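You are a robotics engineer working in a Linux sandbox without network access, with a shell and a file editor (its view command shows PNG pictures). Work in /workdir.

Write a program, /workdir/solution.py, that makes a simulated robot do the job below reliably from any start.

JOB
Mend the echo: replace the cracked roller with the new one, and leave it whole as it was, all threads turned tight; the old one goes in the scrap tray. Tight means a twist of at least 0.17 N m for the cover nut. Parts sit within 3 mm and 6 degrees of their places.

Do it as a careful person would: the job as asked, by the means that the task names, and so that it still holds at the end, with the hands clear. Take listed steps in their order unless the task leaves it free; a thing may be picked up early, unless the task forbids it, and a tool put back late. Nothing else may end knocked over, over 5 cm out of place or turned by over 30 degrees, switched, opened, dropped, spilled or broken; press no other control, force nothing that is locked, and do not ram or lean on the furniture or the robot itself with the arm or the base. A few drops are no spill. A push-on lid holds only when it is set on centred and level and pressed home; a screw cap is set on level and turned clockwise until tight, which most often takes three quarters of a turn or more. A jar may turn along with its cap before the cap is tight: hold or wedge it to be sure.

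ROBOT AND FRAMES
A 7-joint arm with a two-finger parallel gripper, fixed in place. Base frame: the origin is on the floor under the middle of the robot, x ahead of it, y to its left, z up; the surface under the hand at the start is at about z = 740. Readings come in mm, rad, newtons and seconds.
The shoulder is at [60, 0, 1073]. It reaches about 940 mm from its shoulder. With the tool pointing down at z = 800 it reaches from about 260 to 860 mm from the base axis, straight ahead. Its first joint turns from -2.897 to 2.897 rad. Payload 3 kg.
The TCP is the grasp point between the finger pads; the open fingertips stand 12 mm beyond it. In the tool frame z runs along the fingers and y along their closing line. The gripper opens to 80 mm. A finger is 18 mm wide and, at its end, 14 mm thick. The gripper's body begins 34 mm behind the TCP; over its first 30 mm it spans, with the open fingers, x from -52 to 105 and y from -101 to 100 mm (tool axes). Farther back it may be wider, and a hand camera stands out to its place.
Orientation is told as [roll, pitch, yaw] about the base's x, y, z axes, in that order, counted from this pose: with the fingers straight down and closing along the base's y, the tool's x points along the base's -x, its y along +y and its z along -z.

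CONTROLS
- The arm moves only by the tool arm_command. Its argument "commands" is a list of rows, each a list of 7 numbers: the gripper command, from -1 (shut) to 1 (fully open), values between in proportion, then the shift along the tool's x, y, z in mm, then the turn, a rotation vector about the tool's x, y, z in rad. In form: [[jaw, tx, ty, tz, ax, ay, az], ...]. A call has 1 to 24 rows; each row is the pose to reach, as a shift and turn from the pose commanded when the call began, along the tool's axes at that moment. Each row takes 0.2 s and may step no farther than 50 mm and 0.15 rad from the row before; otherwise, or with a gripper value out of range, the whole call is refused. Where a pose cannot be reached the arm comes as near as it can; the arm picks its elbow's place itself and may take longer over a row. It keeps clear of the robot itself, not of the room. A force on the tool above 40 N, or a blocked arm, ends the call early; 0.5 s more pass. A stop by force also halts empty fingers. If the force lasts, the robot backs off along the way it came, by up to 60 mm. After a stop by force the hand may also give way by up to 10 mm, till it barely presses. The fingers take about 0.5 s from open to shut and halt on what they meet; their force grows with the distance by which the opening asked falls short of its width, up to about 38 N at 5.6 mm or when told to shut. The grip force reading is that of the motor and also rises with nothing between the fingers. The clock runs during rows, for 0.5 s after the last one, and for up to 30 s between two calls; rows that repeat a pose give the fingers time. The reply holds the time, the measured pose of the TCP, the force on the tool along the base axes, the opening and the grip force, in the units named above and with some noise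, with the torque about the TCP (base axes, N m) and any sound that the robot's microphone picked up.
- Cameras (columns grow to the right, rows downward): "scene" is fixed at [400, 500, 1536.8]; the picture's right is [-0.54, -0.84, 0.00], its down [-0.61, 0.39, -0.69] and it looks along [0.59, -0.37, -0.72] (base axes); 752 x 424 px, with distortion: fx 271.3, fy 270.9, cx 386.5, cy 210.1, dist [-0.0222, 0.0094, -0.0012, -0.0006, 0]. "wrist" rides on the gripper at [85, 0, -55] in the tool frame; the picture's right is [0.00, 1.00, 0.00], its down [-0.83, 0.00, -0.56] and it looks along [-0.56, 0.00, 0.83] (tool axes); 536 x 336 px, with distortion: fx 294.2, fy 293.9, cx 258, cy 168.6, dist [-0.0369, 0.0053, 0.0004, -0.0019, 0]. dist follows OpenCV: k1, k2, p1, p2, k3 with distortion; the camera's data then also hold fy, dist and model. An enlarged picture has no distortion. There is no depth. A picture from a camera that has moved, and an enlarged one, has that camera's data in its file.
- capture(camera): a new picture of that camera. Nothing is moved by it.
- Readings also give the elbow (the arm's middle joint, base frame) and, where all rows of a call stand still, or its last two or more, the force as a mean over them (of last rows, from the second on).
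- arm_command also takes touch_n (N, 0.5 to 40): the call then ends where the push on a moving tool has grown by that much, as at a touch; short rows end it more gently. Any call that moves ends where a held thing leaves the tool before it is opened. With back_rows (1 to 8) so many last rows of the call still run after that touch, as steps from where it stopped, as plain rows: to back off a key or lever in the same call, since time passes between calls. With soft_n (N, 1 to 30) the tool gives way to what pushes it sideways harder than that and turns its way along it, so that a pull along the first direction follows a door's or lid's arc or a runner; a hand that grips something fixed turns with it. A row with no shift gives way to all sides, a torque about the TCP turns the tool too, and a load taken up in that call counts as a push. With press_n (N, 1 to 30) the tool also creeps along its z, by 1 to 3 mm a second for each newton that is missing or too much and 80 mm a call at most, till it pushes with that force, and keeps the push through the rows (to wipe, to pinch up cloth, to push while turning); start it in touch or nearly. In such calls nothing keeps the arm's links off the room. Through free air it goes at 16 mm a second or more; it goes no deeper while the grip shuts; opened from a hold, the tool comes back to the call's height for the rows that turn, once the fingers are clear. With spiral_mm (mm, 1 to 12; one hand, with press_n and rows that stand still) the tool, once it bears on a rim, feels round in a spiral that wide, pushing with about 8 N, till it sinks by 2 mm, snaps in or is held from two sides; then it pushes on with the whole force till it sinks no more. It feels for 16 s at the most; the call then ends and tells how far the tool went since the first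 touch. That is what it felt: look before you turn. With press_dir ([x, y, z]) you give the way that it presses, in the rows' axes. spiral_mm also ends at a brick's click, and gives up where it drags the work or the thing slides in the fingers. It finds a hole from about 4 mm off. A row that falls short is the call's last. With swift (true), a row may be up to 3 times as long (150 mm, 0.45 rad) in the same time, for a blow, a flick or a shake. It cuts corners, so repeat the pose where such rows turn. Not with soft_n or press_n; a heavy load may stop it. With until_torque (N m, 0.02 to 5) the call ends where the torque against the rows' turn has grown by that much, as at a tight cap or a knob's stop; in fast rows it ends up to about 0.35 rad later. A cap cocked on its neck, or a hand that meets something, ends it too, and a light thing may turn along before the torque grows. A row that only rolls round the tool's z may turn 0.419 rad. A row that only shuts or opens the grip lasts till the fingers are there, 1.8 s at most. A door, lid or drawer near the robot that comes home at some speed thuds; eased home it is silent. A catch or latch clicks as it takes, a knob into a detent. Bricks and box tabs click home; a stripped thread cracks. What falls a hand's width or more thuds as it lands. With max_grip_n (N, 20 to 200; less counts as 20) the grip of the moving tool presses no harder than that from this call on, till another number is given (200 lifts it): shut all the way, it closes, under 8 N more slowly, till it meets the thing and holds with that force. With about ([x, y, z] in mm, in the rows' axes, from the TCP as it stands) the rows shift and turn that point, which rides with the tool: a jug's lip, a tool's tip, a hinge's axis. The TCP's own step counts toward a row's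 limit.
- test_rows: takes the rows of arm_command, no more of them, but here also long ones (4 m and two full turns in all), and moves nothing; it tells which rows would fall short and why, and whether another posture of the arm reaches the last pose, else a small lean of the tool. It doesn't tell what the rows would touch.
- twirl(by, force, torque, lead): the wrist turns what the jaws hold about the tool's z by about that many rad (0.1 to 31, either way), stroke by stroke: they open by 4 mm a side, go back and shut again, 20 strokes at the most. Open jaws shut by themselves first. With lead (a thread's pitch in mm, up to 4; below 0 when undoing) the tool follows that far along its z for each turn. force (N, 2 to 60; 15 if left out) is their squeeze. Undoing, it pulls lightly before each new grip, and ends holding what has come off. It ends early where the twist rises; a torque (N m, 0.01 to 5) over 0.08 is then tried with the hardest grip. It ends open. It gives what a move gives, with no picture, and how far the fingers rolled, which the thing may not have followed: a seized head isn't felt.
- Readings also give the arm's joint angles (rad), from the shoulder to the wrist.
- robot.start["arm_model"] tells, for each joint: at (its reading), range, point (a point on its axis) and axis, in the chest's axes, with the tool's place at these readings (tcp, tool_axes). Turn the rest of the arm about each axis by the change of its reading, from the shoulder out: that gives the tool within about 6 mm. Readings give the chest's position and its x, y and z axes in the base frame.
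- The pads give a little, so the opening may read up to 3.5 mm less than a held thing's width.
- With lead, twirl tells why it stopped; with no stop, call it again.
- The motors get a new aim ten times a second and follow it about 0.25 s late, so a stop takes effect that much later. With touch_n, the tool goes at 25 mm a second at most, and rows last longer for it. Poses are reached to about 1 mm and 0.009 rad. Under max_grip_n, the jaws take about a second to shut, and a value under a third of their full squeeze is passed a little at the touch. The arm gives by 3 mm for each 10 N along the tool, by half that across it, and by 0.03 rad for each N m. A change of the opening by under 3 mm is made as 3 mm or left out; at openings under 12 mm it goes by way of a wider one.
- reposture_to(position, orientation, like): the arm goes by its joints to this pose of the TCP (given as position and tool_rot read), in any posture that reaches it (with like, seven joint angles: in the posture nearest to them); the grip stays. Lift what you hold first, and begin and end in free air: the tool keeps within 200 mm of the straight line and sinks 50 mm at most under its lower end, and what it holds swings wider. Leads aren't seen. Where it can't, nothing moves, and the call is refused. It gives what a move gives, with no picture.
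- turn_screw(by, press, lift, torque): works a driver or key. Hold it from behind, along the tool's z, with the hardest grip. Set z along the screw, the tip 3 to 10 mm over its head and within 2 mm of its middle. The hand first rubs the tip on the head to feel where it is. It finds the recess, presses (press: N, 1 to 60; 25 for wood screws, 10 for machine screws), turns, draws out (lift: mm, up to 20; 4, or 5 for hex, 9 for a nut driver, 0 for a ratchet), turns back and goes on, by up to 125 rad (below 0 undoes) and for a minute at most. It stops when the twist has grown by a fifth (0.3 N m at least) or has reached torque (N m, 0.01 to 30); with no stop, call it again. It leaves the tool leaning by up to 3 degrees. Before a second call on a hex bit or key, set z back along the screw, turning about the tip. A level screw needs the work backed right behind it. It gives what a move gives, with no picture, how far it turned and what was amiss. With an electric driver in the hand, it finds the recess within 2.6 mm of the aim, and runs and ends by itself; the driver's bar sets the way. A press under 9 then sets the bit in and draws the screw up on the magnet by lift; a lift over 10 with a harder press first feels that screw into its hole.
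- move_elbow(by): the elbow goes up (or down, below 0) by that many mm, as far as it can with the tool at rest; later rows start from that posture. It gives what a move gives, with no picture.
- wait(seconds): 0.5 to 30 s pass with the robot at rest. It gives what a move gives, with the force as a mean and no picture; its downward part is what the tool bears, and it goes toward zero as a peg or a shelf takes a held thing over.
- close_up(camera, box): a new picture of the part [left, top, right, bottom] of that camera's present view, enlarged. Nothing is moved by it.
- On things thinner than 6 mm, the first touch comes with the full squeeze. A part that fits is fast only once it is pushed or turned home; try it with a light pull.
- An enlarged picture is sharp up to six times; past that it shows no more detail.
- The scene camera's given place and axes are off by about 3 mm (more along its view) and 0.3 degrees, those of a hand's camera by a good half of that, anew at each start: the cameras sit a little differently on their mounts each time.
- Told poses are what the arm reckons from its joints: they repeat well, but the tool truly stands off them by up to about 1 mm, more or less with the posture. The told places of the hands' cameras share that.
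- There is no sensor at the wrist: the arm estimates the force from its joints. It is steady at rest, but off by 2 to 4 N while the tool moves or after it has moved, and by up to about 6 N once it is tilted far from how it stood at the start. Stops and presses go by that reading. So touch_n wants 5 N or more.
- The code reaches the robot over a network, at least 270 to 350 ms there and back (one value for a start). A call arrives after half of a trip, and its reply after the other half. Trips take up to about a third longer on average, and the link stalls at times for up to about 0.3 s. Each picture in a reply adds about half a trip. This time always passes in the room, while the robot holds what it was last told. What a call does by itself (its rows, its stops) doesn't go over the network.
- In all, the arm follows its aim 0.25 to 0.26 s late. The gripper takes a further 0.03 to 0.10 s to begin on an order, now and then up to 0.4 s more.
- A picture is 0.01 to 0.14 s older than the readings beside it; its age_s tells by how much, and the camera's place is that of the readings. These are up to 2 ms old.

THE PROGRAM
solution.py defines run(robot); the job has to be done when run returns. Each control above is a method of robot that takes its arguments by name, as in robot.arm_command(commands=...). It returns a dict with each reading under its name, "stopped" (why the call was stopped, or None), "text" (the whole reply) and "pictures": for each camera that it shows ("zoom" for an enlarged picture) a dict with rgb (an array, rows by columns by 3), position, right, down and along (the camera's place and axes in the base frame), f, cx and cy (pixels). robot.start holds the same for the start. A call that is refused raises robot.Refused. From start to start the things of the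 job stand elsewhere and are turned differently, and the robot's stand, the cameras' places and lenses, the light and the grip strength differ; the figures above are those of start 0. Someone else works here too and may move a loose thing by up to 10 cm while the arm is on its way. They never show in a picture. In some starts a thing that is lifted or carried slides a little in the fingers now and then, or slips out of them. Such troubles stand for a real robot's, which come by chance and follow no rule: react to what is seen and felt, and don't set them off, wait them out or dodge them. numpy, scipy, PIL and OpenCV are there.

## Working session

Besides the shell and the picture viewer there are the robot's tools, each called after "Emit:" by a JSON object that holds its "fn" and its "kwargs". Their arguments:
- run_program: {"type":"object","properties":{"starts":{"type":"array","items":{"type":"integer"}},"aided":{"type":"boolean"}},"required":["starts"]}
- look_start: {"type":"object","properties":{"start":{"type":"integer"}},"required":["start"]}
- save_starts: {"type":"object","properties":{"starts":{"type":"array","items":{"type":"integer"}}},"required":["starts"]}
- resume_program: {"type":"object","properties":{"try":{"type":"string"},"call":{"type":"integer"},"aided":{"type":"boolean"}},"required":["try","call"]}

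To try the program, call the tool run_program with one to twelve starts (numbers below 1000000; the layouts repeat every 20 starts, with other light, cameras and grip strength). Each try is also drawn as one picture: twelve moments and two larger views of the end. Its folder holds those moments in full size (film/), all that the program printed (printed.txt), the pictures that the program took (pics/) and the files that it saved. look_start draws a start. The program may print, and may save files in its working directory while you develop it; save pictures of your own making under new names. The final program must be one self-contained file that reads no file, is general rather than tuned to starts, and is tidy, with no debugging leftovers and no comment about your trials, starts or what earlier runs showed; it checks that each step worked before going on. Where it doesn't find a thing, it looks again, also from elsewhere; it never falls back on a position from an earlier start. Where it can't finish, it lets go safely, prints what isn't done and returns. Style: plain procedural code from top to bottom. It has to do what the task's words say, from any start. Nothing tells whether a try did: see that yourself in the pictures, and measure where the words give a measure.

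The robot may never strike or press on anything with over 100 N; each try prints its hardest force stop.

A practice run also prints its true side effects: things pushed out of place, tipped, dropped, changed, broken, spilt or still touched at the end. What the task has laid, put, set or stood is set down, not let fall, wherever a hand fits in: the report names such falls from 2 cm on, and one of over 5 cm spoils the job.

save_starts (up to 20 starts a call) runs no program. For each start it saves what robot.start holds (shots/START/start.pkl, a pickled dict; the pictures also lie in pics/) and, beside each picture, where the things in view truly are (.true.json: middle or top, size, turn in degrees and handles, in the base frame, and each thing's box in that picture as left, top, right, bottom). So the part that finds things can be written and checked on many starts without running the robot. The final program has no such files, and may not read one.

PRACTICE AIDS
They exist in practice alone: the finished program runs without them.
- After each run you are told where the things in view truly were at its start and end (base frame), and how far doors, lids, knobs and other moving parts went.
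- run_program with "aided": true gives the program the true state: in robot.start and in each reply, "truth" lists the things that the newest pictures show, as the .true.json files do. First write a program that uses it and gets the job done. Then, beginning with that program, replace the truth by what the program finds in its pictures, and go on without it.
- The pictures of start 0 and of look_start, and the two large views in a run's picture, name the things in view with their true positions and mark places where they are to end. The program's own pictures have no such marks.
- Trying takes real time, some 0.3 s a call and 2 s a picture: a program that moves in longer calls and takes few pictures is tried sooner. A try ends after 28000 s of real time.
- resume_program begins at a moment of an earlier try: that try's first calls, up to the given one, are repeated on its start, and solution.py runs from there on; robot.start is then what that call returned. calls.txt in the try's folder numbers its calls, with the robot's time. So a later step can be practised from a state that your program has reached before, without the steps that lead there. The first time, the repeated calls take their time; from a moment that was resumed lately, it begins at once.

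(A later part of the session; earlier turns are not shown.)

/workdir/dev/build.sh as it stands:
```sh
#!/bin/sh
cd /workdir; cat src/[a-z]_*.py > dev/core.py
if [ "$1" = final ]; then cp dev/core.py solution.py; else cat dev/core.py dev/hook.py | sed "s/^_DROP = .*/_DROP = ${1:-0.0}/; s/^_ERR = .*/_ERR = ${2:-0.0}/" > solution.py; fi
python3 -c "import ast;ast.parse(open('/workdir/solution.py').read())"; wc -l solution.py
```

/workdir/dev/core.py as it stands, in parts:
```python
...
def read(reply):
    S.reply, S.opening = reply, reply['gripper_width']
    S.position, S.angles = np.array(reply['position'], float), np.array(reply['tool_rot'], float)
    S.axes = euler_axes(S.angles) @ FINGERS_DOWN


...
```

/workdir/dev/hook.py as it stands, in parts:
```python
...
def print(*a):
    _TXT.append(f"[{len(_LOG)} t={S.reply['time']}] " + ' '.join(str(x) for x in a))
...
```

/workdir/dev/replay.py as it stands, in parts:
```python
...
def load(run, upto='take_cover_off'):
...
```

View /workdir/runs/039_start209/film.png

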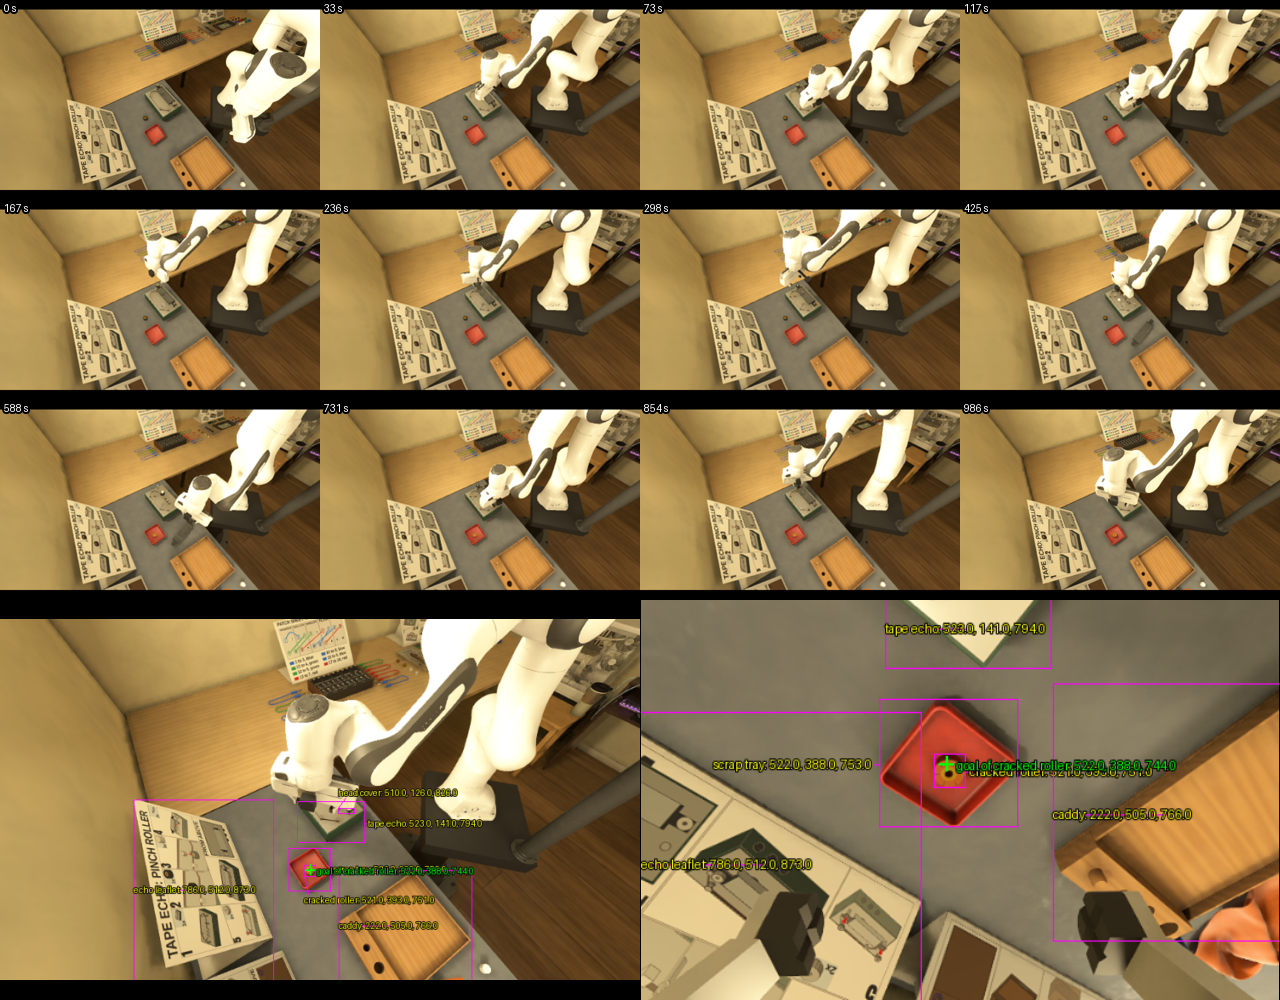

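```bash
cd /workdir; ls runs/039_start204 runs/039_start204/film; head -30 runs/039_start204/calls.txt | cut -c1-260; grep -n -i "stop\|force" runs/039_start204/calls.txt | head -20 | cut -c1-260; cat runs/039_start204/printed.txt
```

```text
runs/039_start204:
calls.txt
film
film.png
pics
printed.txt
solution.py

runs/039_start204/film:
00_0s.png
01_41s.png
02_69s.png
03_112s.png
04_160s.png
05_224s.png
06_284s.png
07_405s.png
08_562s.png
09_739s.png
10_821s.png
11_948s.png
1 4.2 s arm_command
2 4.6 s capture
3 6.6 s arm_command
4 7.0 s capture
5 9.8 s arm_command
6 10.1 s capture
7 14.4 s arm_command
8 14.8 s capture
9 19.4 s arm_command
10 19.7 s capture
11 23.1 s arm_command
12 23.5 s capture
13 27.1 s arm_command
14 27.5 s capture
15 35.0 s arm_command
16 35.4 s close_up
17 38.8 s arm_command
18 39.2 s close_up
19 41.5 s arm_command
20 41.8 s close_up
21 42.4 s capture
22 45.2 s arm_command
23 47.7 s arm_command
24 51.0 s arm_command
25 53.8 s arm_command
26 54.9 s arm_command
27 58.1 s arm_command
28 61.0 s arm_command
29 62.1 s arm_command
30 65.3 s arm_command
The new roller is in, the echo is closed and the cracked roller is in the scrap tray.
```

```bash
cd /workdir && ls runs/039_start209/pics | tail -24; cat dev/pics.py
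```

```text
423_zoom.json
423_zoom.png
425_zoom.json
425_zoom.png
429_zoom.json
429_zoom.png
436_wrist.json
436_wrist.png
437_zoom.json
437_zoom.png
494_zoom.json
494_zoom.png
496_zoom.json
496_zoom.png
500_wrist.json
500_wrist.png
502_wrist.json
502_wrist.png
504_zoom.json
504_zoom.png
507_zoom.json
507_zoom.png
510_wrist.json
510_wrist.png
import pickle,sys,numpy as np,cv2
# usage: out.png RUN:idx[,idx] ...   (first pictures at or after idx)
out=[]
for a in sys.argv[2:]:
    run,idx=a.split(':'); d=pickle.load(open(f'/workdir/runs/{run}/log.pkl','rb'))['log']
    for i in map(int,idx.split(',')):
        while d[i]['name'] not in('capture','close_up') or d[i]['kw'].get('camera')=='scene': i+=1
        im=list(d[i]['reply']['pictures'].values())[0]['rgb'][...,::-1].copy(); im=cv2.resize(im,(536,336))
        cv2.putText(im,f'{run} {i}',(4,14),0,0.5,(0,255,255),1); out.append(im)
while len(out)%3: out.append(out[0]*0)
cv2.imwrite(sys.argv[1],np.vstack([np.hstack(out[i:i+3]) for i in range(0,len(out),3)]))
```

```bash
cd /workdir && cat > dev/ends.py <<'E'
import sys,glob,cv2,numpy as np
out=[]
for r in sys.argv[2:]:
    fs=sorted(glob.glob(f'/workdir/runs/{r}/pics/*_wrist.png'))
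    zs=sorted(glob.glob(f'/workdir/runs/{r}/pics/*_zoom.png'))
    for f in (fs[-3],fs[-2],zs[-1]):
        im=cv2.resize(cv2.imread(f),(536,336)); cv2.putText(im,r+' '+f.split('/')[-1],(4,14),0,0.5,(0,255,255),1); out.append(im)
cv2.imwrite(sys.argv[1],np.vstack([np.hstack(out[i:i+3]) for i in range(0,len(out),3)]))
E
python3 dev/ends.py /tmp/ends039.png 039_start207 039_start209 039_start201
```

```text
(no output)
```

View /tmp/ends039.png

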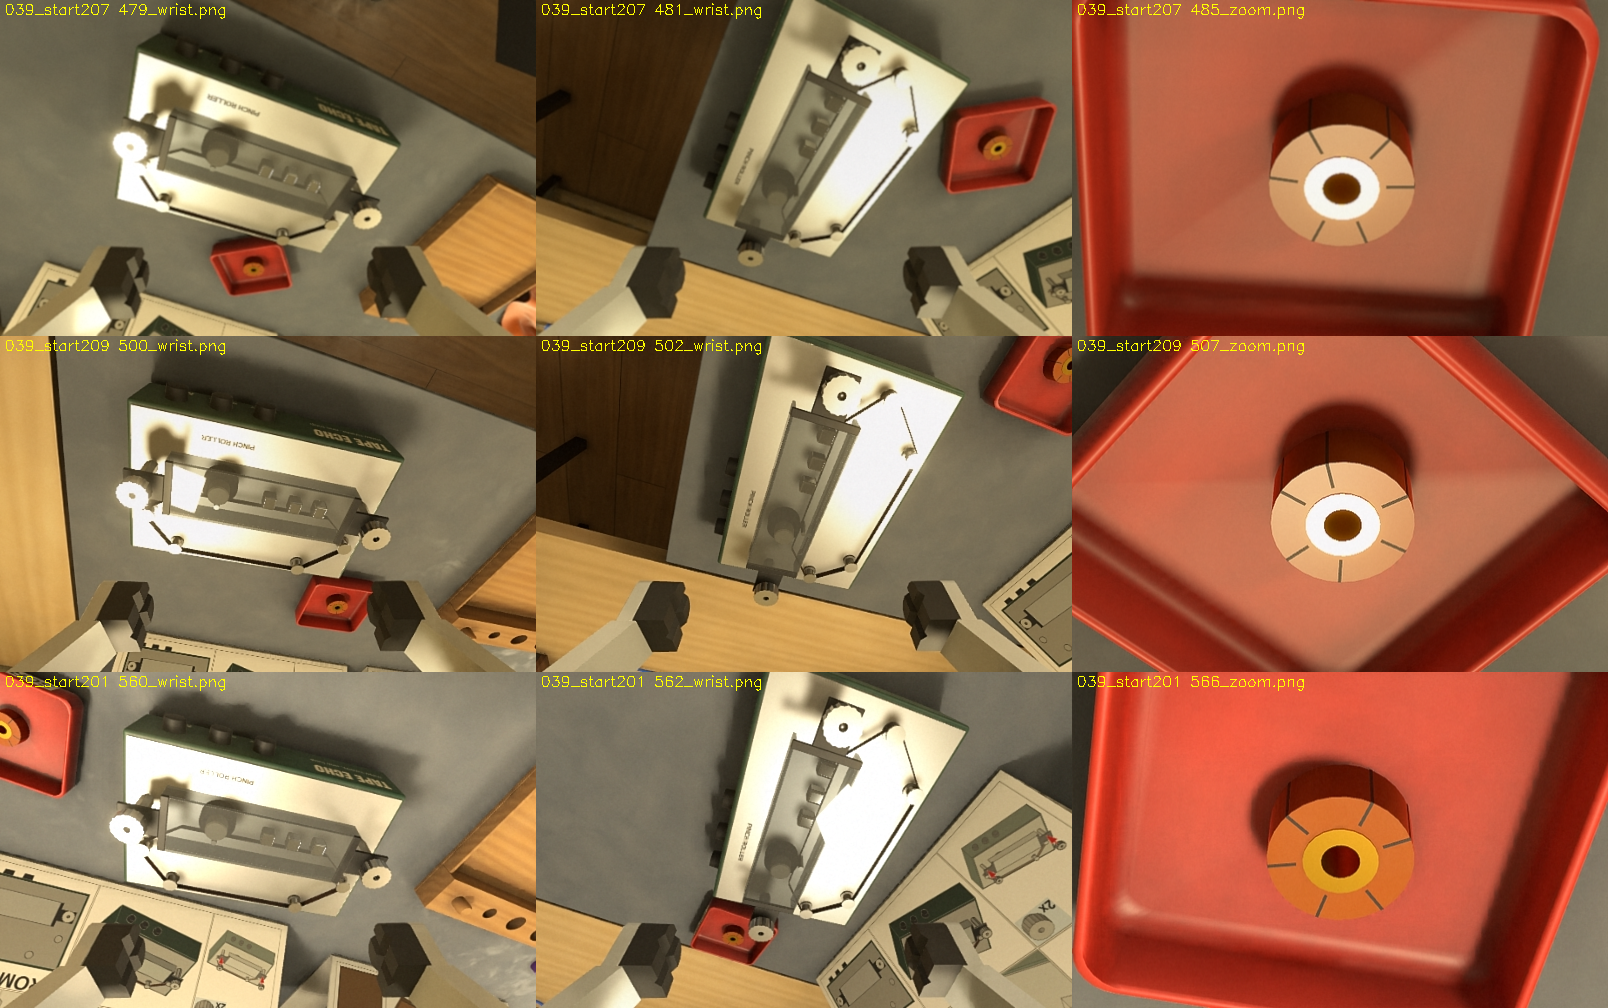

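```bash
cd /workdir && dev/build.sh && cat dev/sum.py
```

```text
1590 solution.py
import pickle,glob,os,sys,numpy as np
for p in sorted(sum((glob.glob('/workdir/runs/'+a) for a in sys.argv[1:]),[])):
    t=open(p+'/log.txt').read().split('\n')
    d=pickle.load(open(p+'/log.pkl','rb'))['log']
    q=np.array([e['reply']['joint angles'] for e in d if 'joint angles' in e['reply']])
    print(os.path.basename(p),len(d),'q3',abs(q[:,2]).max(),'rep',sum(e['name']=='reposture_to' for e in d))
    for l in t:
        if any(k in l for k in ('Trying','Traceback','Not done','out of sight','False','REACH','thud','crack ')) and 'mind_elbow' not in l and 'slide_on new' not in l[:0]: print('    ',l[:170])
```

Emit:
{"fn": "run_program", "kwargs": {"starts": [200,201,202,203,204,205,206,211], "aided": true}}

```text
start 200: the program ran to its end; ended at 981 s after 428 calls; force stops 0; side effects: none; picture: runs/040_start200/film.png
truly, at the start (base frame, mm): tape echo middle [600.0, 324.0, 794.0], turned -20.0 degrees; new roller middle [575.0, 16.0, 747.0], turned 74.0 degrees; head cover middle [593.0, 305.0, 826.0], turned -20.0 degrees; cover nut middle [501.0, 338.0, 844.0], turned -20.0 degrees; cover nut middle [685.0, 272.0, 844.0], turned -20.0 degrees; scrap tray top [728.0, 113.0, 744.0], turned -87.0 degrees
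truly, at the end (base frame, mm): tape echo middle [599.0, 322.0, 794.0], turned -19.0 degrees; new roller middle [626.0, 292.0, 811.0], turned 119.0 degrees; head cover middle [593.0, 304.0, 826.0], turned -19.0 degrees; cover nut middle [500.0, 337.0, 844.0], turned -56.0 degrees; cover nut middle [685.0, 271.0, 844.0], turned -45.0 degrees; cracked roller middle [734.0, 110.0, 751.0], turned -36.0 degrees; scrap tray top [728.0, 113.0, 744.0], turned -87.0 degrees; scrap tray middle [728.0, 113.0, 753.0], turned -87.0 degrees
[425 t=976.9] The new roller is in, the echo is closed and the cracked roller is in the scrap tray.

start 201: the program ran to its end; ended at 1057 s after 463 calls; force stops 0; side effects: none; picture: runs/040_start201/film.png
truly, at the start (base frame, mm): tape echo middle [631.0, 260.0, 794.0], turned -34.0 degrees; new roller middle [574.0, 113.0, 747.0], turned -79.0 degrees; head cover middle [620.0, 244.0, 826.0], turned -34.0 degrees; cover nut middle [539.0, 299.0, 844.0], turned -34.0 degrees; cover nut middle [701.0, 189.0, 844.0], turned -34.0 degrees; scrap tray top [799.0, 99.0, 744.0], turned -45.0 degrees; caddy middle [293.0, 434.0, 766.0], turned -45.0 degrees
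truly, at the end (base frame, mm): tape echo middle [629.0, 259.0, 794.0], turned -34.0 degrees; head cover middle [619.0, 243.0, 826.0], turned -34.0 degrees; cover nut middle [537.0, 298.0, 844.0], turned -66.0 degrees; cover nut middle [699.0, 188.0, 844.0], turned 107.0 degrees; cracked roller middle [810.0, 94.0, 751.0], turned -120.0 degrees; scrap tray top [799.0, 99.0, 744.0], turned -45.0 degrees; scrap tray middle [799.0, 99.0, 753.0], turned -45.0 degrees; echo leaflet middle [874.0, 389.0, 873.0], turned -41.0 degrees
[460 t=1053.2] The new roller is in, the echo is closed and the cracked roller is in the scrap tray.

start 202: the program ran to its end; ended at 1000 s after 455 calls; force stops 0; side effects: none; picture: runs/040_start202/film.png
truly, at the start (base frame, mm): tape echo middle [621.0, 154.0, 794.0], turned -44.0 degrees; new roller middle [504.0, 99.0, 747.0], turned -32.0 degrees; head cover middle [607.0, 140.0, 826.0], turned -44.0 degrees; cover nut middle [537.0, 209.0, 844.0], turned -44.0 degrees; cover nut middle [677.0, 72.0, 844.0], turned -44.0 degrees; scrap tray top [799.0, 28.0, 744.0], turned -45.0 degrees; caddy middle [293.0, 363.0, 766.0], turned -45.0 degrees; head cleaner bottle middle [269.0, 573.0, 780.0], turned -45.0 degrees; caddy leaflet middle [526.0, 696.0, 873.0], turned -45.0 degrees; swab tube middle [187.0, 661.0, 780.0], turned -45.0 degrees; duster middle [127.0, 560.0, 756.0], its own corners [[36.0, 632.0, 742.0], [56.0, 527.0, 741.0], [134.0, 435.0, 741.0], [180.0, 603.0, 741.0]], 29% lying open
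truly, at the end (base frame, mm): tape echo middle [619.0, 154.0, 794.0], turned -44.0 degrees; head cover middle [606.0, 139.0, 826.0], turned -44.0 degrees; cover nut middle [535.0, 208.0, 844.0], turned -76.0 degrees; cover nut middle [676.0, 71.0, 844.0], turned 95.0 degrees; cracked roller middle [801.0, 31.0, 751.0], turned 45.0 degrees; scrap tray top [799.0, 28.0, 744.0], turned -45.0 degrees; scrap tray middle [799.0, 28.0, 753.0], turned -45.0 degrees; echo leaflet middle [854.0, 318.0, 873.0], turned -35.0 degrees
[452 t=996.3] The new roller is in, the echo is closed and the cracked roller is in the scrap tray.

start 203: the program ran to its end; ended at 1651 s after 678 calls; force stops 0; side effects: none; picture: runs/040_start203/film.png
truly, at the start (base frame, mm): tape echo middle [528.0, 130.0, 794.0], turned -52.0 degrees; new roller middle [676.0, 237.0, 747.0], turned 88.0 degrees; head cover middle [512.0, 118.0, 826.0], turned -52.0 degrees; cover nut middle [452.0, 195.0, 844.0], turned -52.0 degrees; cover nut middle [573.0, 41.0, 844.0], turned -52.0 degrees; scrap tray top [799.0, 99.0, 744.0], turned -45.0 degrees; caddy middle [293.0, 434.0, 766.0], turned -45.0 degrees; head cleaner bottle middle [269.0, 643.0, 780.0], turned -45.0 degrees
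truly, at the end (base frame, mm): tape echo middle [525.0, 130.0, 794.0], turned -52.0 degrees; head cover middle [510.0, 117.0, 826.0], turned -51.0 degrees; cover nut middle [449.0, 194.0, 844.0], turned 68.0 degrees; cover nut middle [571.0, 41.0, 844.0], turned 61.0 degrees; cracked roller middle [802.0, 104.0, 751.0], turned -60.0 degrees; scrap tray top [799.0, 99.0, 744.0], turned -45.0 degrees; scrap tray middle [799.0, 99.0, 753.0], turned -45.0 degrees; echo leaflet middle [823.0, 389.0, 873.0], turned -41.0 degrees
[675 t=1646.7] The new roller is in, the echo is closed and the cracked roller is in the scrap tray.

start 204: the program ran to its end; ended at 966 s after 431 calls; force stops 0; side effects: none; picture: runs/040_start204/film.png
truly, at the start (base frame, mm): tape echo middle [585.0, 65.0, 794.0], turned -52.0 degrees; new roller middle [657.0, 274.0, 747.0], turned -77.0 degrees; head cover middle [570.0, 53.0, 826.0], turned -52.0 degrees; cover nut middle [509.0, 130.0, 844.0], turned -52.0 degrees; cover nut middle [630.0, -24.0, 844.0], turned -52.0 degrees; scrap tray top [749.0, 196.0, 744.0], turned 141.0 degrees
truly, at the end (base frame, mm): tape echo middle [584.0, 64.0, 794.0], turned -52.0 degrees; head cover middle [569.0, 53.0, 826.0], turned -52.0 degrees; cover nut middle [508.0, 129.0, 844.0], turned -85.0 degrees; cover nut middle [629.0, -25.0, 844.0], turned -83.0 degrees; cracked roller middle [750.0, 201.0, 751.0], turned -53.0 degrees; scrap tray top [749.0, 196.0, 744.0], turned 141.0 degrees; scrap tray middle [749.0, 196.0, 753.0], turned 141.0 degrees; echo leaflet middle [885.0, 403.0, 873.0], turned -48.0 degrees
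[428 t=961.6] The new roller is in, the echo is closed and the cracked roller is in the scrap tray.

start 205: the program ran to its end; ended at 989 s after 433 calls; force stops 0; side effects: none; picture: runs/040_start205/film.png
truly, at the start (base frame, mm): tape echo middle [616.0, 295.0, 794.0], turned -45.0 degrees; new roller middle [509.0, 153.0, 747.0], turned 70.0 degrees; head cover middle [602.0, 282.0, 826.0], turned -45.0 degrees; cover nut middle [533.0, 351.0, 844.0], turned -45.0 degrees; cover nut middle [671.0, 212.0, 844.0], turned -45.0 degrees; scrap tray top [834.0, 134.0, 744.0], turned -45.0 degrees
truly, at the end (base frame, mm): tape echo middle [615.0, 295.0, 794.0], turned -46.0 degrees; head cover middle [601.0, 282.0, 826.0], turned -46.0 degrees; cover nut middle [533.0, 351.0, 844.0], turned 70.0 degrees; cover nut middle [669.0, 211.0, 844.0], turned -82.0 degrees; cracked roller middle [831.0, 133.0, 751.0], turned -60.0 degrees; scrap tray top [835.0, 134.0, 744.0], turned -45.0 degrees; scrap tray middle [835.0, 134.0, 753.0], turned -45.0 degrees; echo leaflet middle [870.0, 391.0, 873.0], turned -48.0 degrees
[430 t=984.9] The new roller is in, the echo is closed and the cracked roller is in the scrap tray.

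start 206: the program ran to its end; ended at 997 s after 433 calls; force stops 0; side effects: none; picture: runs/040_start206/film.png
truly, at the start (base frame, mm): tape echo middle [536.0, 388.0, 794.0], turned -1.0 degrees; new roller middle [564.0, 141.0, 747.0], turned -152.0 degrees; head cover middle [535.0, 369.0, 826.0], turned -1.0 degrees; cover nut middle [437.0, 371.0, 844.0], turned -1.0 degrees; cover nut middle [633.0, 367.0, 844.0], turned -1.0 degrees; scrap tray top [693.0, 205.0, 744.0], turned -45.0 degrees; caddy middle [187.0, 540.0, 766.0], turned -45.0 degrees; head cleaner bottle middle [163.0, 750.0, 780.0], turned -45.0 degrees; duster middle [21.0, 737.0, 756.0], its own corners [[-70.0, 809.0, 742.0], [-50.0, 704.0, 741.0], [28.0, 612.0, 741.0], [74.0, 780.0, 741.0]], 29% lying open
truly, at the end (base frame, mm): tape echo middle [535.0, 386.0, 794.0], turned -1.0 degrees; new roller middle [570.0, 366.0, 811.0], turned -101.0 degrees; head cover middle [534.0, 367.0, 826.0], turned -1.0 degrees; cover nut middle [436.0, 369.0, 844.0], turned -18.0 degrees; cover nut middle [632.0, 365.0, 844.0], turned -23.0 degrees; cracked roller middle [693.0, 209.0, 751.0], turned 0.0 degrees; scrap tray top [693.0, 205.0, 744.0], turned -45.0 degrees; scrap tray middle [693.0, 205.0, 753.0], turned -45.0 degrees
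[430 t=992.9] The new roller is in, the echo is closed and the cracked roller is in the scrap tray.

start 211: the program ran to its end; ended at 974 s after 435 calls; force stops 0; side effects: none; picture: runs/040_start211/film.png
truly, at the start (base frame, mm): tape echo middle [490.0, 226.0, 794.0], turned -42.0 degrees; new roller middle [370.0, 405.0, 747.0], turned 34.0 degrees; head cover middle [477.0, 211.0, 826.0], turned -42.0 degrees; cover nut middle [405.0, 277.0, 844.0], turned -42.0 degrees; cover nut middle [550.0, 146.0, 844.0], turned -42.0 degrees; scrap tray top [693.0, 134.0, 744.0], turned -45.0 degrees; scrap tray middle [693.0, 134.0, 753.0], turned -45.0 degrees
truly, at the end (base frame, mm): tape echo middle [489.0, 224.0, 794.0], turned -42.0 degrees; head cover middle [476.0, 210.0, 826.0], turned -42.0 degrees; cover nut middle [403.0, 275.0, 844.0], turned 84.0 degrees; cover nut middle [549.0, 144.0, 844.0], turned -80.0 degrees; cracked roller middle [699.0, 135.0, 751.0], turned 30.0 degrees; scrap tray top [693.0, 134.0, 744.0], turned -45.0 degrees; scrap tray middle [693.0, 134.0, 753.0], turned -45.0 degrees; echo leaflet middle [715.0, 430.0, 873.0], turned -57.0 degrees
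[432 t=970.0] The new roller is in, the echo is closed and the cracked roller is in the scrap tray.
```

```bash
cd /workdir; python3 dev/sum.py '040*'; cut -c1-210 runs/040_start203/log.txt | grep -v "check_echo\|torque" | head -150
```

```text
040_start200 428 q3 0.792 rep 0
040_start201 463 q3 0.801 rep 0
     [285 t=637.4] Trying again: the cover nut slipped out of the fingers
040_start202 455 q3 0.949 rep 0
040_start203 678 q3 1.19 rep 0
     [63 t=142.5] Trying again: the cover nut slipped out of the fingers
     [211 t=503.4] Trying again: the cover nut slipped out of the fingers
     [267 t=696.5] Trying again: the fingers missed the cover nut
     [288 t=757.5] Trying again: the fingers missed the cover nut
     [311 t=830.8] Trying again: the cover nut does not come loose
     [333 t=890.9] Trying again: the fingers missed the cover nut
040_start204 431 q3 0.665 rep 0
040_start205 433 q3 0.738 rep 0
040_start206 433 q3 0.986 rep 0
040_start211 435 q3 0.812 rep 0
[14 t=28.5]   calibrate [532.35 133.24  -0.9 ] [ 0.45 -0.82 -1.08 -0.   -0.    0.  ] 0.8953393295175798
[18 t=40.7]   best_pose cover nut 0.77 [452.16 194.27 843.5 ] [ 0.35 -0.15  0.  ] tilt 0
[63 t=140.9]    !! mend>take_cover_off>bring>set_aside>set_down>carry>follow>send stopped in row 4: the held thing left the tool; the commanded pose is now the measured one None [485.4, 191.1, 874.5] 
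[63 t=142.5] Trying again: the cover nut slipped out of the fingers
[72 t=153.9]   likeliest head cover 16
[72 t=153.9]   best_pose head cover 0.76 [512.56 117.45 826.  ] [-0.21 -0.24  0.  ] tilt 0
[82 t=188.2]   likeliest cover nut 120 | 0.60 [451. 194. 847.] 1.0 | 0.33 [474. 197. 842.] -0.7 | 0.32 [456. 173. 849.] -0.7 | 0.30 [531. 221. 822.] 0.0 | 0.30 [489. 182. 848.] 0.0
[86 t=227.0]   likeliest cover nut 16
[86 t=227.0]   best_pose cover nut 0.68 [451.4  193.97 848.33] [ 0.11 -0.31  1.16] tilt 0
[162 t=392.2]   best_pose cover nut 0.71 [524.9  186.14 809.59] [ 0.38 -0.16  0.  ] tilt 1
[166 t=399.6]   best_pose cover nut 0.83 [573.46  40.68 843.5 ] [-0.26 -0.27  0.  ] tilt 0
[211 t=501.2]    !! mend>take_cover_off>bring>set_aside>set_down>carry>follow>send stopped in row 7: the held thing left the tool; the commanded pose is now the measured one None [585.9, 109.6, 863.3] 
[211 t=503.4] Trying again: the cover nut slipped out of the fingers
[220 t=513.8]   likeliest head cover 16
[220 t=513.8]   best_pose head cover 0.79 [512.58 117.5  826.  ] [0.02 0.05 0.  ] tilt 0
[230 t=545.5]   likeliest cover nut 120 | 0.55 [607. 101. 810.] -1.0 | 0.37 [673. 227. 764.] -0.7 | 0.34 [595.  65. 818.] -0.7 | 0.33 [610. 128. 816.] -0.7 | 0.32 [562. 104. 846.] 0.0
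[234 t=583.9]   likeliest cover nut 16
[234 t=583.9]   best_pose cover nut 0.59 [607.55 101.04 809.5 ] [0.62 0.34 0.  ] tilt 180
[239 t=603.6]   likeliest head cover 16
[239 t=603.6]   best_pose head cover 0.79 [512.48 117.48 826.  ] [-0.1  -0.02  0.  ] tilt 0
[239 t=603.6]   choose_grasp head cover 2.4 [0.  0.  5.5] 1.99 0.0 50 49.5
[246 t=628.1]   choose_place head cover 39.1 [703.5 -59.1 755.6] 0.88 -0.0
[255 t=646.2]   likeliest head cover 16
[255 t=646.2]   best_pose head cover 0.68 [704.11 -59.14 750.  ] [0.3  0.24 0.  ] tilt 0
[259 t=663.5]   likeliest cover nut 16
[259 t=663.5]   best_pose cover nut 0.63 [607.51 100.88 809.5 ] [-0.05 -0.16  0.  ] tilt 180
[259 t=663.5]   choose_grasp cover nut 160.0 [-4.47  0.49 13.  ] -0.29 0.75 23 23.0
[267 t=696.5] Trying again: the fingers missed the cover nut
[276 t=710.8]   likeliest head cover 16
[276 t=710.8]   best_pose head cover 0.67 [704.15 -59.2  750.  ] [ 0.03 -0.06  0.  ] tilt 0
[280 t=727.9]   likeliest cover nut 16
[280 t=727.9]   best_pose cover nut 0.67 [609.03  99.91 809.5 ] [ 1.76 -1.01  0.  ] tilt 180
[280 t=727.9]   choose_grasp cover nut 136.9 [ 3.11  3.25 11.5 ] 0.63 0.75 23 23.0
[288 t=757.5] Trying again: the fingers missed the cover nut
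[297 t=770.8]   likeliest head cover 16
[297 t=770.8]   best_pose head cover 0.66 [704.09 -59.36 750.  ] [-0.06 -0.15  0.  ] tilt 0
[298 t=770.8]    !! mend>take_cover_off>bring>find>locate>look_at>travel>mind_elbow None None [666.6, -21.0, 900.1] REACH
[302 t=789.7]   likeliest cover nut 16
[302 t=789.7]   best_pose cover nut 0.56 [604.88  89.77 809.5 ] [ -4.09 -10.25   0.  ] tilt 180
[302 t=789.7]   choose_grasp cover nut 156.9 [ 0.   0.  11.5] 1.3 0.6 23 23.0
[311 t=830.8] Trying again: the cover nut does not come loose
[320 t=843.4]   likeliest head cover 16
[320 t=843.4]   best_pose head cover 0.68 [704.27 -59.27 750.  ] [0.18 0.08 0.  ] tilt 0
[321 t=843.4]    !! mend>take_cover_off>bring>find>locate>look_at>travel>mind_elbow None None [666.8, -20.6, 901.4] REACH
[325 t=861.7]   likeliest cover nut 16
[325 t=861.7]   best_pose cover nut 0.58 [604.64  90.35 809.5 ] [-1.29  2.73 -1.6 ] tilt 180
[325 t=861.7]   choose_grasp cover nut 145.7 [ 3.53  2.79 14.5 ] 0.5 0.75 23 23.0
[333 t=890.9] Trying again: the fingers missed the cover nut
[342 t=904.2]   likeliest head cover 16
[342 t=904.2]   best_pose head cover 0.68 [703.81 -59.31 750.  ] [-0.45 -0.04  0.  ] tilt 0
[343 t=904.2]    !! mend>take_cover_off>bring>find>locate>look_at>travel>mind_elbow None None [666.3, -21.4, 900.3] REACH
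[347 t=922.8]   likeliest cover nut 16
[347 t=922.8]   best_pose cover nut 0.56 [597.69  85.45 809.5 ] [-7.2  -5.16  0.  ] tilt 180
[347 t=922.8]   choose_grasp cover nut 170.9 [ 0.   0.  11.5] 2.74 -0.42 23 23.0
[356 t=955.4]   choose_place cover nut 112.9 [553.05 418.26 759.93] 2.7 0.86
[363 t=973.1]    !! mend>take_cover_off>bring>find>locate>look_at>travel>mind_elbow None None [551.9, 419.1, 960.4] REACH
[368 t=984.8]   likeliest cover nut 16
[368 t=984.8]   best_pose cover nut 0.5 [561.19 421.33 751.65] [-3.66 -1.36 -4.25] tilt 90
[372 t=1002.3]   best_pose roller cap 0.84 [532.81  89.03 825.  ] [-2.35 -0.47  0.  ] tilt 0
[372 t=1002.3]   choose_grasp roller cap 0.1 [0. 0. 9.] 0.35 0.0 17 17.0
[381 t=1016.4]    !! mend>bring>grasp>rise>move>follow>send None pop [532.6, 89.6, 849.2] 
[390 t=1031.2]   best_pose roller cap 0.74 [553.85 146.99 808.02] [ 0.9  -0.45  0.  ] tilt 0
[394 t=1038.7]   best_pose cracked roller 0.82 [532.74  89.1  811.  ] [-2.42 -0.4   0.  ] tilt 0
[397 t=1043.7]   choose_grasp cracked roller 9.0 [0.  0.  7.6] 0.49 0.0 30 30.4
[406 t=1058.8]   choose_place cracked roller 3.8 [801.41 103.09 758.7 ] 0.39 0.0
[415 t=1076.0]   best_pose cracked roller 0.84 [802.17 102.83 751.  ] [ 0.46 -0.42  0.  ] tilt 0
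[422 t=1087.3]   best_pose new roller 0.97 [676.89 236.74 747.  ] [-0.46 -1.5   0.  ] tilt 0
[422 t=1087.3]   choose_grasp new roller 8.5 [0.  0.  7.6] 3.05 0.0 30 30.4
[435 t=1116.0]   inspect_held new roller [ 0.03 -0.    0.04]
[439 t=1124.0]   slide_on new roller True [-0.09 -0.12 -0.24] 0.0
[445 t=1131.9]   best_pose new roller 0.9 [533.08  88.89 811.  ] [ 0.44 -0.55  0.  ] tilt 0
[449 t=1139.8]   best_pose roller cap 0.72 [553.89 147.33 808.02] [0.04 0.35 0.  ] tilt 0
[449 t=1139.8]   choose_grasp roller cap 10.1 [0. 0. 9.] 0.38 0.0 17 17.0
[460 t=1156.8]   inspect_held roller cap [-0.28  0.   -0.36]
[465 t=1163.2]    !! mend>bring>fit>slide_on>slide_on>send stopped in row 4: it sank and bears again, or is held from two sides; the commanded pose is now the measured o snap [533.0, 90.4, 834.1] 
[465 t=1165.8]   slide_on roller cap True [-0.15  0.88 -0.13] 0.0
[471 t=1173.1]   best_pose roller cap 0.88 [532.8   89.07 825.  ] [-0.17 -0.31  0.  ] tilt 0
[475 t=1180.3]   likeliest head cover 16
[475 t=1180.3]   best_pose head cover 0.64 [703.98 -59.34 750.  ] [ 0.17 -0.02  0.  ] tilt 0
[475 t=1180.3]   choose_grasp head cover 2.5 [0.  0.  5.5] 0.87 0.0 50 49.5
[485 t=1208.9]   inspect_held head cover [ 0.2  -0.    0.28]
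[489 t=1215.7]   slide_on head cover True [ 0.7  -0.35  0.32] 0.0
[496 t=1225.9]   likeliest head cover 16
[496 t=1225.9]   best_pose head cover 0.79 [511.13 117.14 826.  ] [ 0.54 -0.44  0.  ] tilt 0
[500 t=1242.9]   likeliest cover nut 16
[500 t=1242.9]   best_pose cover nut 0.69 [523.55 185.96 809.59] [-1.35 -0.18  0.  ] tilt 1
[500 t=1242.9]   choose_grasp cover nut 9.5 [0.  0.  8.5] 0.42 0.0 23 23.0
[511 t=1271.7]   inspect_held cover nut [ 0.06 -0.    0.08]
[515 t=1277.9]   slide_on cover nut True [-0.43  0.13  0.  ] 0.0
[568 t=1393.8]   best_pose cover nut 0.8 [449.18 193.48 843.5 ] [-0.8  -0.37  0.  ] tilt 0
[569 t=1393.8]    !! mend>put_cover_on>bring>find>locate>look_at>travel>mind_elbow None None [447.6, 193.5, 918.8] REACH
[572 t=1399.3]    !! mend>put_cover_on>bring>find>locate>look_at>travel>mind_elbow None None [557.5, 369.6, 900.3] REACH
[574 t=1405.1]   likeliest cover nut 16
[574 t=1405.1]   best_pose cover nut 0.56 [561.22 421.3  751.65] [ 0.03 -0.03  0.  ] tilt 90
[574 t=1405.1]   choose_grasp cover nut 70.1 [0. 0. 3.] 2.69 0.0 23 23.0
[583 t=1436.2]   choose_place cover nut 67.7 [542.02 421.2  765.52] 2.42 0.95
[589 t=1450.2]    !! mend>put_cover_on>bring>find>locate>look_at>travel>mind_elbow None None [540.9, 421.3, 966.6] REACH
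[594 t=1460.4]   likeliest cover nut 16
[594 t=1460.4]   best_pose cover nut 0.8 [539.91 407.94 747.5 ] [ -5.66 -13.29 -15.82] tilt 0
[594 t=1460.4]   choose_grasp cover nut 0.3 [0.  0.  8.5] 0.23 0.0 23 23.0
[595 t=1460.4]    !! mend>put_cover_on>bring>grasp>aim_at>look_at>travel>mind_elbow None None [501.0, 420.8, 900.1] REACH
[606 t=1493.1]   inspect_held cover nut [0.15 0.01 0.2 ]
[610 t=1499.4]   slide_on cover nut True [-0.33  0.5  -0.2 ] 0.0
[663 t=1616.8]   best_pose cover nut 0.82 [570.9   40.01 843.5 ] [-0.63 -0.57  0.  ] tilt 0
[668 t=1625.8]   likeliest head cover 16
[668 t=1625.8]   best_pose head cover 0.74 [510.74 116.53 826.  ] [-0.39 -0.61  0.  ] tilt 0
[672 t=1641.6]   best_pose cracked roller 0.83 [802.31 102.81 751.  ] [ 0.14 -0.02  0.  ] tilt 0
[675 t=1646.7] The new roller is in, the echo is closed and the cracked roller is in the scrap tray.
```

```bash
cd /workdir && cat > dev/slip.py <<'E'
import pickle,glob,os,sys,numpy as np
np.set_printoptions(precision=1,suppress=True,linewidth=200)
for p in sorted(sum((glob.glob('/workdir/runs/'+a) for a in sys.argv[1:]),[])):
    if not os.path.exists(p+'/log.pkl'): continue
    txt=open(p+'/log.txt').read()
    if 'INJECT' in txt or 'left the tool' not in txt: continue
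    d=pickle.load(open(p+'/log.pkl','rb'))['log']
    for i,e in enumerate(d):
        if 'left the tool' in str(e['reply'].get('stopped')):
            print('==',os.path.basename(p),i)
            for k in range(i-3,i+1):
                r=d[k]['reply']
                print('  ',k,'>'.join(d[k]['stack'][2:])[-70:],r.get('time'),r.get('position'),r.get('gripper_width'),r.get('grasp_force'),r.get('wrist_force'),len(d[k]['kw'].get('commands',[])),str(r.get('stopped'))[:18],r.get('heard'))
E
python3 dev/slip.py '02[0-9]*' '03[0-9]*' '040*'
```

```text
== 022_start104 355
   352 grasp>lower_round>move>follow>send 763.9 [643.4, 45.2, 817.8] 32.8 0.1 [-1.9, 0.2, -0.4] 1 None None
   353 grasp>send 765.9 [644.1, 44.7, 818.1] 23.0 35.1 [-2.3, 1.6, -0.4] 2 None None
   354 grasp>rise>move>follow>send 767.4 [644.2, 44.3, 832.4] 23.0 35.5 [-2.0, 0.6, -1.8] 3 None None
   355 fit>carry>follow>send 770.4 [641.1, 30.0, 863.6] 0.0 28.0 [-0.9, 0.0, -1.5] 13 stopped in row 10: None
== 022_start104 398
   395 grasp>lower_round>move>follow>send 898.4 [627.5, 355.3, 755.0] 34.9 0.0 [-0.6, 0.2, 0.0] 1 None None
   396 grasp>send 900.3 [627.3, 355.7, 755.1] 23.4 36.0 [-0.9, 0.4, 0.5] 2 None None
   397 grasp>rise>move>follow>send 901.8 [627.1, 355.5, 769.9] 23.4 35.6 [-0.9, 1.2, -2.9] 3 None None
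   398 fit>set_aside>set_down>carry>follow>send 907.9 [627.0, 356.2, 835.5] 0.0 28.2 [-3.3, 0.2, 0.9] 12 stopped in row 11: None
== 022_start105 297
   294 fit>tighten>stroke>send 642.7 [534.8, 344.1, 859.6] 0.0 0.0 [2.2, -3.2, 2.2] 11 stopped in row 5:  None
   295 fit>tighten>swing_back>send 644.3 [534.3, 345.0, 859.4] 31.8 0.2 [0.2, 0.9, 0.1] 3 None None
   296 fit>tighten>swing_back>move>follow>send 645.4 [534.7, 343.7, 856.9] 31.8 0.0 [0.2, 0.5, 0.2] 1 None None
   297 fit>tighten>stroke>send 647.8 [533.6, 340.3, 855.2] 0.0 31.7 [1.0, -0.4, -0.8] 11 stopped in row 5:  None
== 022_start106 280
   277 grasp>lower_round>move>follow>send 587.4 [491.8, 421.7, 817.9] 34.7 0.0 [0.4, -1.4, 1.9] 1 None None
   278 grasp>send 589.4 [491.8, 421.6, 817.7] 22.8 46.4 [-0.4, -1.1, 2.1] 2 None None
   279 grasp>rise>move>follow>send 590.8 [491.3, 420.8, 832.8] 22.8 45.4 [-0.8, 1.6, 0.6] 3 None None
   280 fit>carry>follow>send 593.5 [480.3, 410.5, 869.6] 0.0 36.2 [-0.1, -0.7, 0.6] 12 stopped in row 9:  None
== 035_start140 314
   311 put_cover_on>bring>grasp>lower_round>move>follow>send 697.6 [565.8, 369.3, 817.5] 32.6 0.2 [0.6, -0.3, 0.4] 1 None None
   312 put_cover_on>bring>grasp>send 699.6 [565.7, 369.1, 817.3] 22.9 36.6 [0.7, -0.2, 0.5] 2 None None
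   313 put_cover_on>bring>grasp>rise>move>follow>send 701.0 [566.4, 368.8, 833.1] 22.9 36.0 [0.4, 0.1, -2.2] 3 None None
   314 put_cover_on>bring>fit>carry>follow>send 704.8 [499.5, 335.9, 872.7] 0.0 27.9 [0.6, 0.6, -0.1] 13 stopped in row 13: None
== 035_start145 356
   353 put_cover_on>bring>grasp>lower_round>move>follow>send 745.2 [529.4, 349.0, 852.4] 33.2 0.1 [-0.3, 0.2, 3.0] 1 None None
   354 put_cover_on>bring>grasp>send 747.1 [529.7, 348.5, 852.6] 22.8 33.7 [0.3, 0.2, 3.0] 2 None None
   355 put_cover_on>bring>grasp>rise>move>follow>send 748.5 [529.4, 345.7, 856.4] 22.8 33.8 [5.7, -0.8, -22.5] 3 None None
   356 put_cover_on>bring>fit>carry>follow>send 750.0 [529.9, 349.0, 886.6] 0.0 25.9 [-0.7, -0.8, -0.1] 18 stopped in row 4:  None
== 035_start152 350
   347 put_cover_on>bring>grasp>lower_round>move>follow>send 754.9 [503.3, 458.7, 852.0] 32.5 0.0 [0.4, -0.5, 1.5] 1 None None
   348 put_cover_on>bring>grasp>send 756.8 [502.8, 458.8, 851.8] 23.1 35.8 [0.4, -0.9, 1.0] 2 None None
   349 put_cover_on>bring>grasp>rise>move>follow>send 758.2 [504.0, 456.1, 857.2] 23.1 35.0 [5.0, -1.4, -20.5] 3 None None
   350 put_cover_on>bring>fit>carry>follow>send 759.6 [503.8, 458.6, 884.5] 0.0 26.5 [1.0, -1.2, 1.4] 17 stopped in row 4:  None
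== 036_start147 266
   263 put_cover_on>bring>grasp>lower_round>move>follow>send 559.3 [707.5, 234.0, 754.7] 59.5 0.0 [0.6, 0.6, 1.7] 1 None None
   264 put_cover_on>bring>grasp>send 560.7 [707.4, 234.0, 754.7] 49.8 24.9 [0.4, 0.7, 1.7] 2 None None
   265 put_cover_on>bring>grasp>rise>move>follow>send 562.2 [708.2, 234.0, 770.3] 49.8 24.7 [0.6, 0.2, -0.8] 3 None None
   266 put_cover_on>bring>fit>carry>follow>send 564.7 [611.1, 209.5, 848.3] 25.5 0.0 [1.7, 1.0, 0.0] 16 stopped in row 8:  None
== 040_start201 284
   281 put_cover_on>bring>grasp>lower_round>move>follow>send 631.4 [611.9, 313.4, 838.8] 33.2 0.0 [1.8, -0.9, 0.7] 1 None None
   282 put_cover_on>bring>grasp>lower_round>move>follow>send 634.0 [612.0, 312.7, 818.0] 33.2 0.1 [-0.2, -1.1, 0.6] 9 None None
   283 put_cover_on>bring>grasp>send 635.9 [612.0, 312.7, 818.0] 22.7 37.9 [0.0, -1.1, 0.5] 2 None None
   284 put_cover_on>bring>grasp>rise>move>follow>send 637.4 [612.0, 312.6, 833.1] 0.0 30.4 [0.6, -0.4, 1.4] 3 stopped in row 3:  None
== 040_start203 62
   59 take_cover_off>bring>unscrew>swing_back>move>follow>send 136.5 [451.0, 194.5, 857.3] 32.5 0.1 [-0.2, 1.3, -0.6] 1 None None
   60 take_cover_off>bring>unscrew>stroke>send 139.9 [451.1, 194.9, 857.3] 22.4 46.3 [-0.5, -0.2, 0.0] 11 None None
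   61 take_cover_off>bring>unscrew>rise>move>follow>send 140.9 [451.0, 194.9, 862.1] 22.4 46.2 [-1.6, 0.3, -0.8] 1 None None
   62 take_cover_off>bring>set_aside>set_down>carry>follow>send 142.5 [485.4, 191.1, 874.5] 0.0 33.0 [-0.8, 0.9, 0.3] 15 stopped in row 4:  None
== 040_start203 210
   207 take_cover_off>bring>unscrew>swing_back>move>follow>send 497.2 [573.1, 41.2, 857.2] 32.5 0.1 [-0.4, 1.0, -0.1] 1 None None
   208 take_cover_off>bring>unscrew>stroke>send 500.2 [573.0, 41.0, 857.2] 22.4 45.9 [0.0, 0.2, 0.1] 11 None None
   209 take_cover_off>bring>unscrew>rise>move>follow>send 501.2 [572.9, 41.4, 861.5] 22.4 45.7 [-0.3, 0.3, -0.3] 1 None None
   210 take_cover_off>bring>set_aside>set_down>carry>follow>send 503.4 [585.9, 109.6, 863.3] 0.0 36.2 [0.2, 1.5, -0.4] 12 stopped in row 7:  None
```

```bash
cd /workdir && python3 - <<'E'
import pickle,difflib
def rd(r):
    L=[l.split() for l in open(f'runs/{r}/calls.txt')]
    t=[0]+[float(l[1]) for l in L]
    return [(l[3],round(t[i+1]-t[i],1),l[1]) for i,l in enumerate(L)]
a,b=rd('039_start204'),rd('040_start204')
d=pickle.load(open('runs/040_start204/log.pkl','rb'))['log']
sm=difflib.SequenceMatcher(None,[x[0] for x in a],[x[0] for x in b],autojunk=False)
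for tag,i1,i2,j1,j2 in sm.get_opcodes():
    if tag!='equal': print(tag,i1,i2,j1,j2,a[i1:i2],b[j1:j2],'>'.join(d[min(j1,len(d)-1)]['stack']))
    else:
        for i,j in zip(range(i1,i2),range(j1,j2)):
            if abs(a[i][1]-b[j][1])>1.0 and a[i][0]=='arm_command': print('   ',i,j,a[i],b[j],'>'.join(d[j]['stack'][1:]))
E
```

```text
    0 0 ('arm_command', 4.2, '4.2') ('arm_command', 5.5, '5.5') mend>find_echo>survey>travel>move>follow>send
    6 6 ('arm_command', 4.3, '14.4') ('arm_command', 5.5, '16.9') mend>find_echo>travel>move>follow>send
    14 14 ('arm_command', 7.5, '35.0') ('arm_command', 8.8, '38.9') mend>take_cover_off>bring>find>locate>look_at>travel>move>follow>send
delete 74 78 74 74 [('arm_command', 2.8, '160.4'), ('arm_command', 2.5, '162.9'), ('arm_command', 3.3, '166.2'), ('arm_command', 3.2, '169.4')] [] mend>mend>take_cover_off>bring>unscrew>lower_round>move>follow>send
    78 74 ('arm_command', 1.1, '170.5') ('arm_command', 2.8, '165.0') mend>take_cover_off>bring>unscrew>lower_round>move>follow>send
    81 77 ('arm_command', 1.1, '177.7') ('arm_command', 3.3, '174.0') mend>take_cover_off>bring>unscrew>swing_back>send
    82 78 ('arm_command', 3.3, '181.0') ('arm_command', 1.1, '175.1') mend>take_cover_off>bring>unscrew>swing_back>move>follow>send
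    84 80 ('arm_command', 1.0, '184.7') ('arm_command', 2.7, '181.0') mend>take_cover_off>bring>unscrew>swing_back>send
    85 81 ('arm_command', 3.1, '187.8') ('arm_command', 1.1, '182.1') mend>take_cover_off>bring>unscrew>swing_back>move>follow>send
    87 83 ('arm_command', 1.1, '191.7') ('arm_command', 3.3, '188.8') mend>take_cover_off>bring>unscrew>swing_back>send
    88 84 ('arm_command', 3.2, '194.9') ('arm_command', 1.0, '189.8') mend>take_cover_off>bring>unscrew>swing_back>move>follow>send
    90 86 ('arm_command', 1.0, '198.6') ('arm_command', 2.8, '195.9') mend>take_cover_off>bring>unscrew>swing_back>send
    91 87 ('arm_command', 3.3, '201.9') ('arm_command', 1.1, '197.0') mend>take_cover_off>bring>unscrew>swing_back>move>follow>send
    93 89 ('arm_command', 1.0, '206.2') ('arm_command', 3.2, '203.5') mend>take_cover_off>bring>unscrew>swing_back>send
    94 90 ('arm_command', 3.3, '209.5') ('arm_command', 1.1, '204.6') mend>take_cover_off>bring>unscrew>swing_back>move>follow>send
    96 92 ('arm_command', 1.0, '213.8') ('arm_command', 2.9, '210.7') mend>take_cover_off>bring>unscrew>swing_back>send
    97 93 ('arm_command', 3.3, '217.1') ('arm_command', 1.1, '211.8') mend>take_cover_off>bring>unscrew>swing_back>move>follow>send
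    99 95 ('arm_command', 1.1, '221.0') ('arm_command', 3.2, '218.3') mend>take_cover_off>bring>unscrew>swing_back>send
    100 96 ('arm_command', 3.2, '224.2') ('arm_command', 1.1, '219.4') mend>take_cover_off>bring>unscrew>swing_back>move>follow>send
    102 98 ('arm_command', 1.0, '228.1') ('arm_command', 3.0, '225.6') mend>take_cover_off>bring>unscrew>swing_back>send
    103 99 ('arm_command', 3.1, '231.2') ('arm_command', 1.0, '226.6') mend>take_cover_off>bring>unscrew>swing_back>move>follow>send
    105 101 ('arm_command', 1.1, '235.1') ('arm_command', 3.3, '233.2') mend>take_cover_off>bring>unscrew>swing_back>send
    106 102 ('arm_command', 3.2, '238.3') ('arm_command', 1.0, '234.2') mend>take_cover_off>bring>unscrew>swing_back>move>follow>send
    108 104 ('arm_command', 1.1, '242.1') ('arm_command', 3.3, '240.8') mend>take_cover_off>bring>unscrew>swing_back>send
    109 105 ('arm_command', 3.2, '245.3') ('arm_command', 1.0, '241.8') mend>take_cover_off>bring>unscrew>swing_back>move>follow>send
    110 106 ('arm_command', 1.3, '246.6') ('arm_command', 3.1, '244.9') mend>take_cover_off>bring>unscrew>stroke>send
    124 120 ('arm_command', 10.4, '280.8') ('arm_command', 1.7, '269.8') mend>take_cover_off>bring>find>locate>look_at>travel>rise>move>follow>send
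    129 125 ('arm_command', 13.7, '301.9') ('arm_command', 18.9, '296.3') mend>take_cover_off>bring>grasp>aim_at>look_at>travel>move>follow>send
    145 141 ('arm_command', 12.3, '345.7') ('arm_command', 16.0, '344.4') mend>bring>find>locate>look_at>travel>move>follow>send
    216 212 ('arm_command', 5.0, '478.7') ('arm_command', 7.0, '479.6') mend>bring>fit>slide_on>slide_on>send
    254 250 ('arm_command', 12.6, '550.1') ('arm_command', 15.1, '555.9') mend>put_cover_on>bring>grasp>aim_at>look_at>travel>move>follow>send
    276 272 ('arm_command', 11.3, '598.2') ('arm_command', 14.3, '607.2') mend>put_cover_on>bring>find>locate>look_at>travel>move>follow>send
    280 276 ('arm_command', 4.0, '606.4') ('arm_command', 17.2, '628.6') mend>put_cover_on>bring>grasp>aim_at>look_at>travel>move>follow>send
    294 290 ('arm_command', 1.7, '627.9') ('arm_command', 2.8, '651.5') mend>put_cover_on>bring>fit>slide_on>slide_on>send
    343 339 ('arm_command', 3.3, '739.2') ('arm_command', 1.3, '762.6') mend>put_cover_on>bring>fit>rise>move>follow>send
delete 345 348 341 341 [('arm_command', 1.1, '743.1'), ('arm_command', 1.3, '744.4'), ('arm_command', 2.6, '747.0')] [] mend>mend>put_cover_on>bring>find>locate>look_at>look_closely
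    355 348 ('arm_command', 13.0, '771.6') ('arm_command', 4.6, '781.7') mend>put_cover_on>bring>grasp>aim_at>look_at>travel>move>follow>send
    423 416 ('arm_command', 9.9, '916.8') ('arm_command', 13.2, '930.4') mend>put_cover_on>find>locate>look_at>travel>rise>move>follow>send
    428 421 ('arm_command', 11.1, '935.5') ('arm_command', 14.6, '952.5') mend>bring>find>locate>look_at>travel>move>follow>send
```

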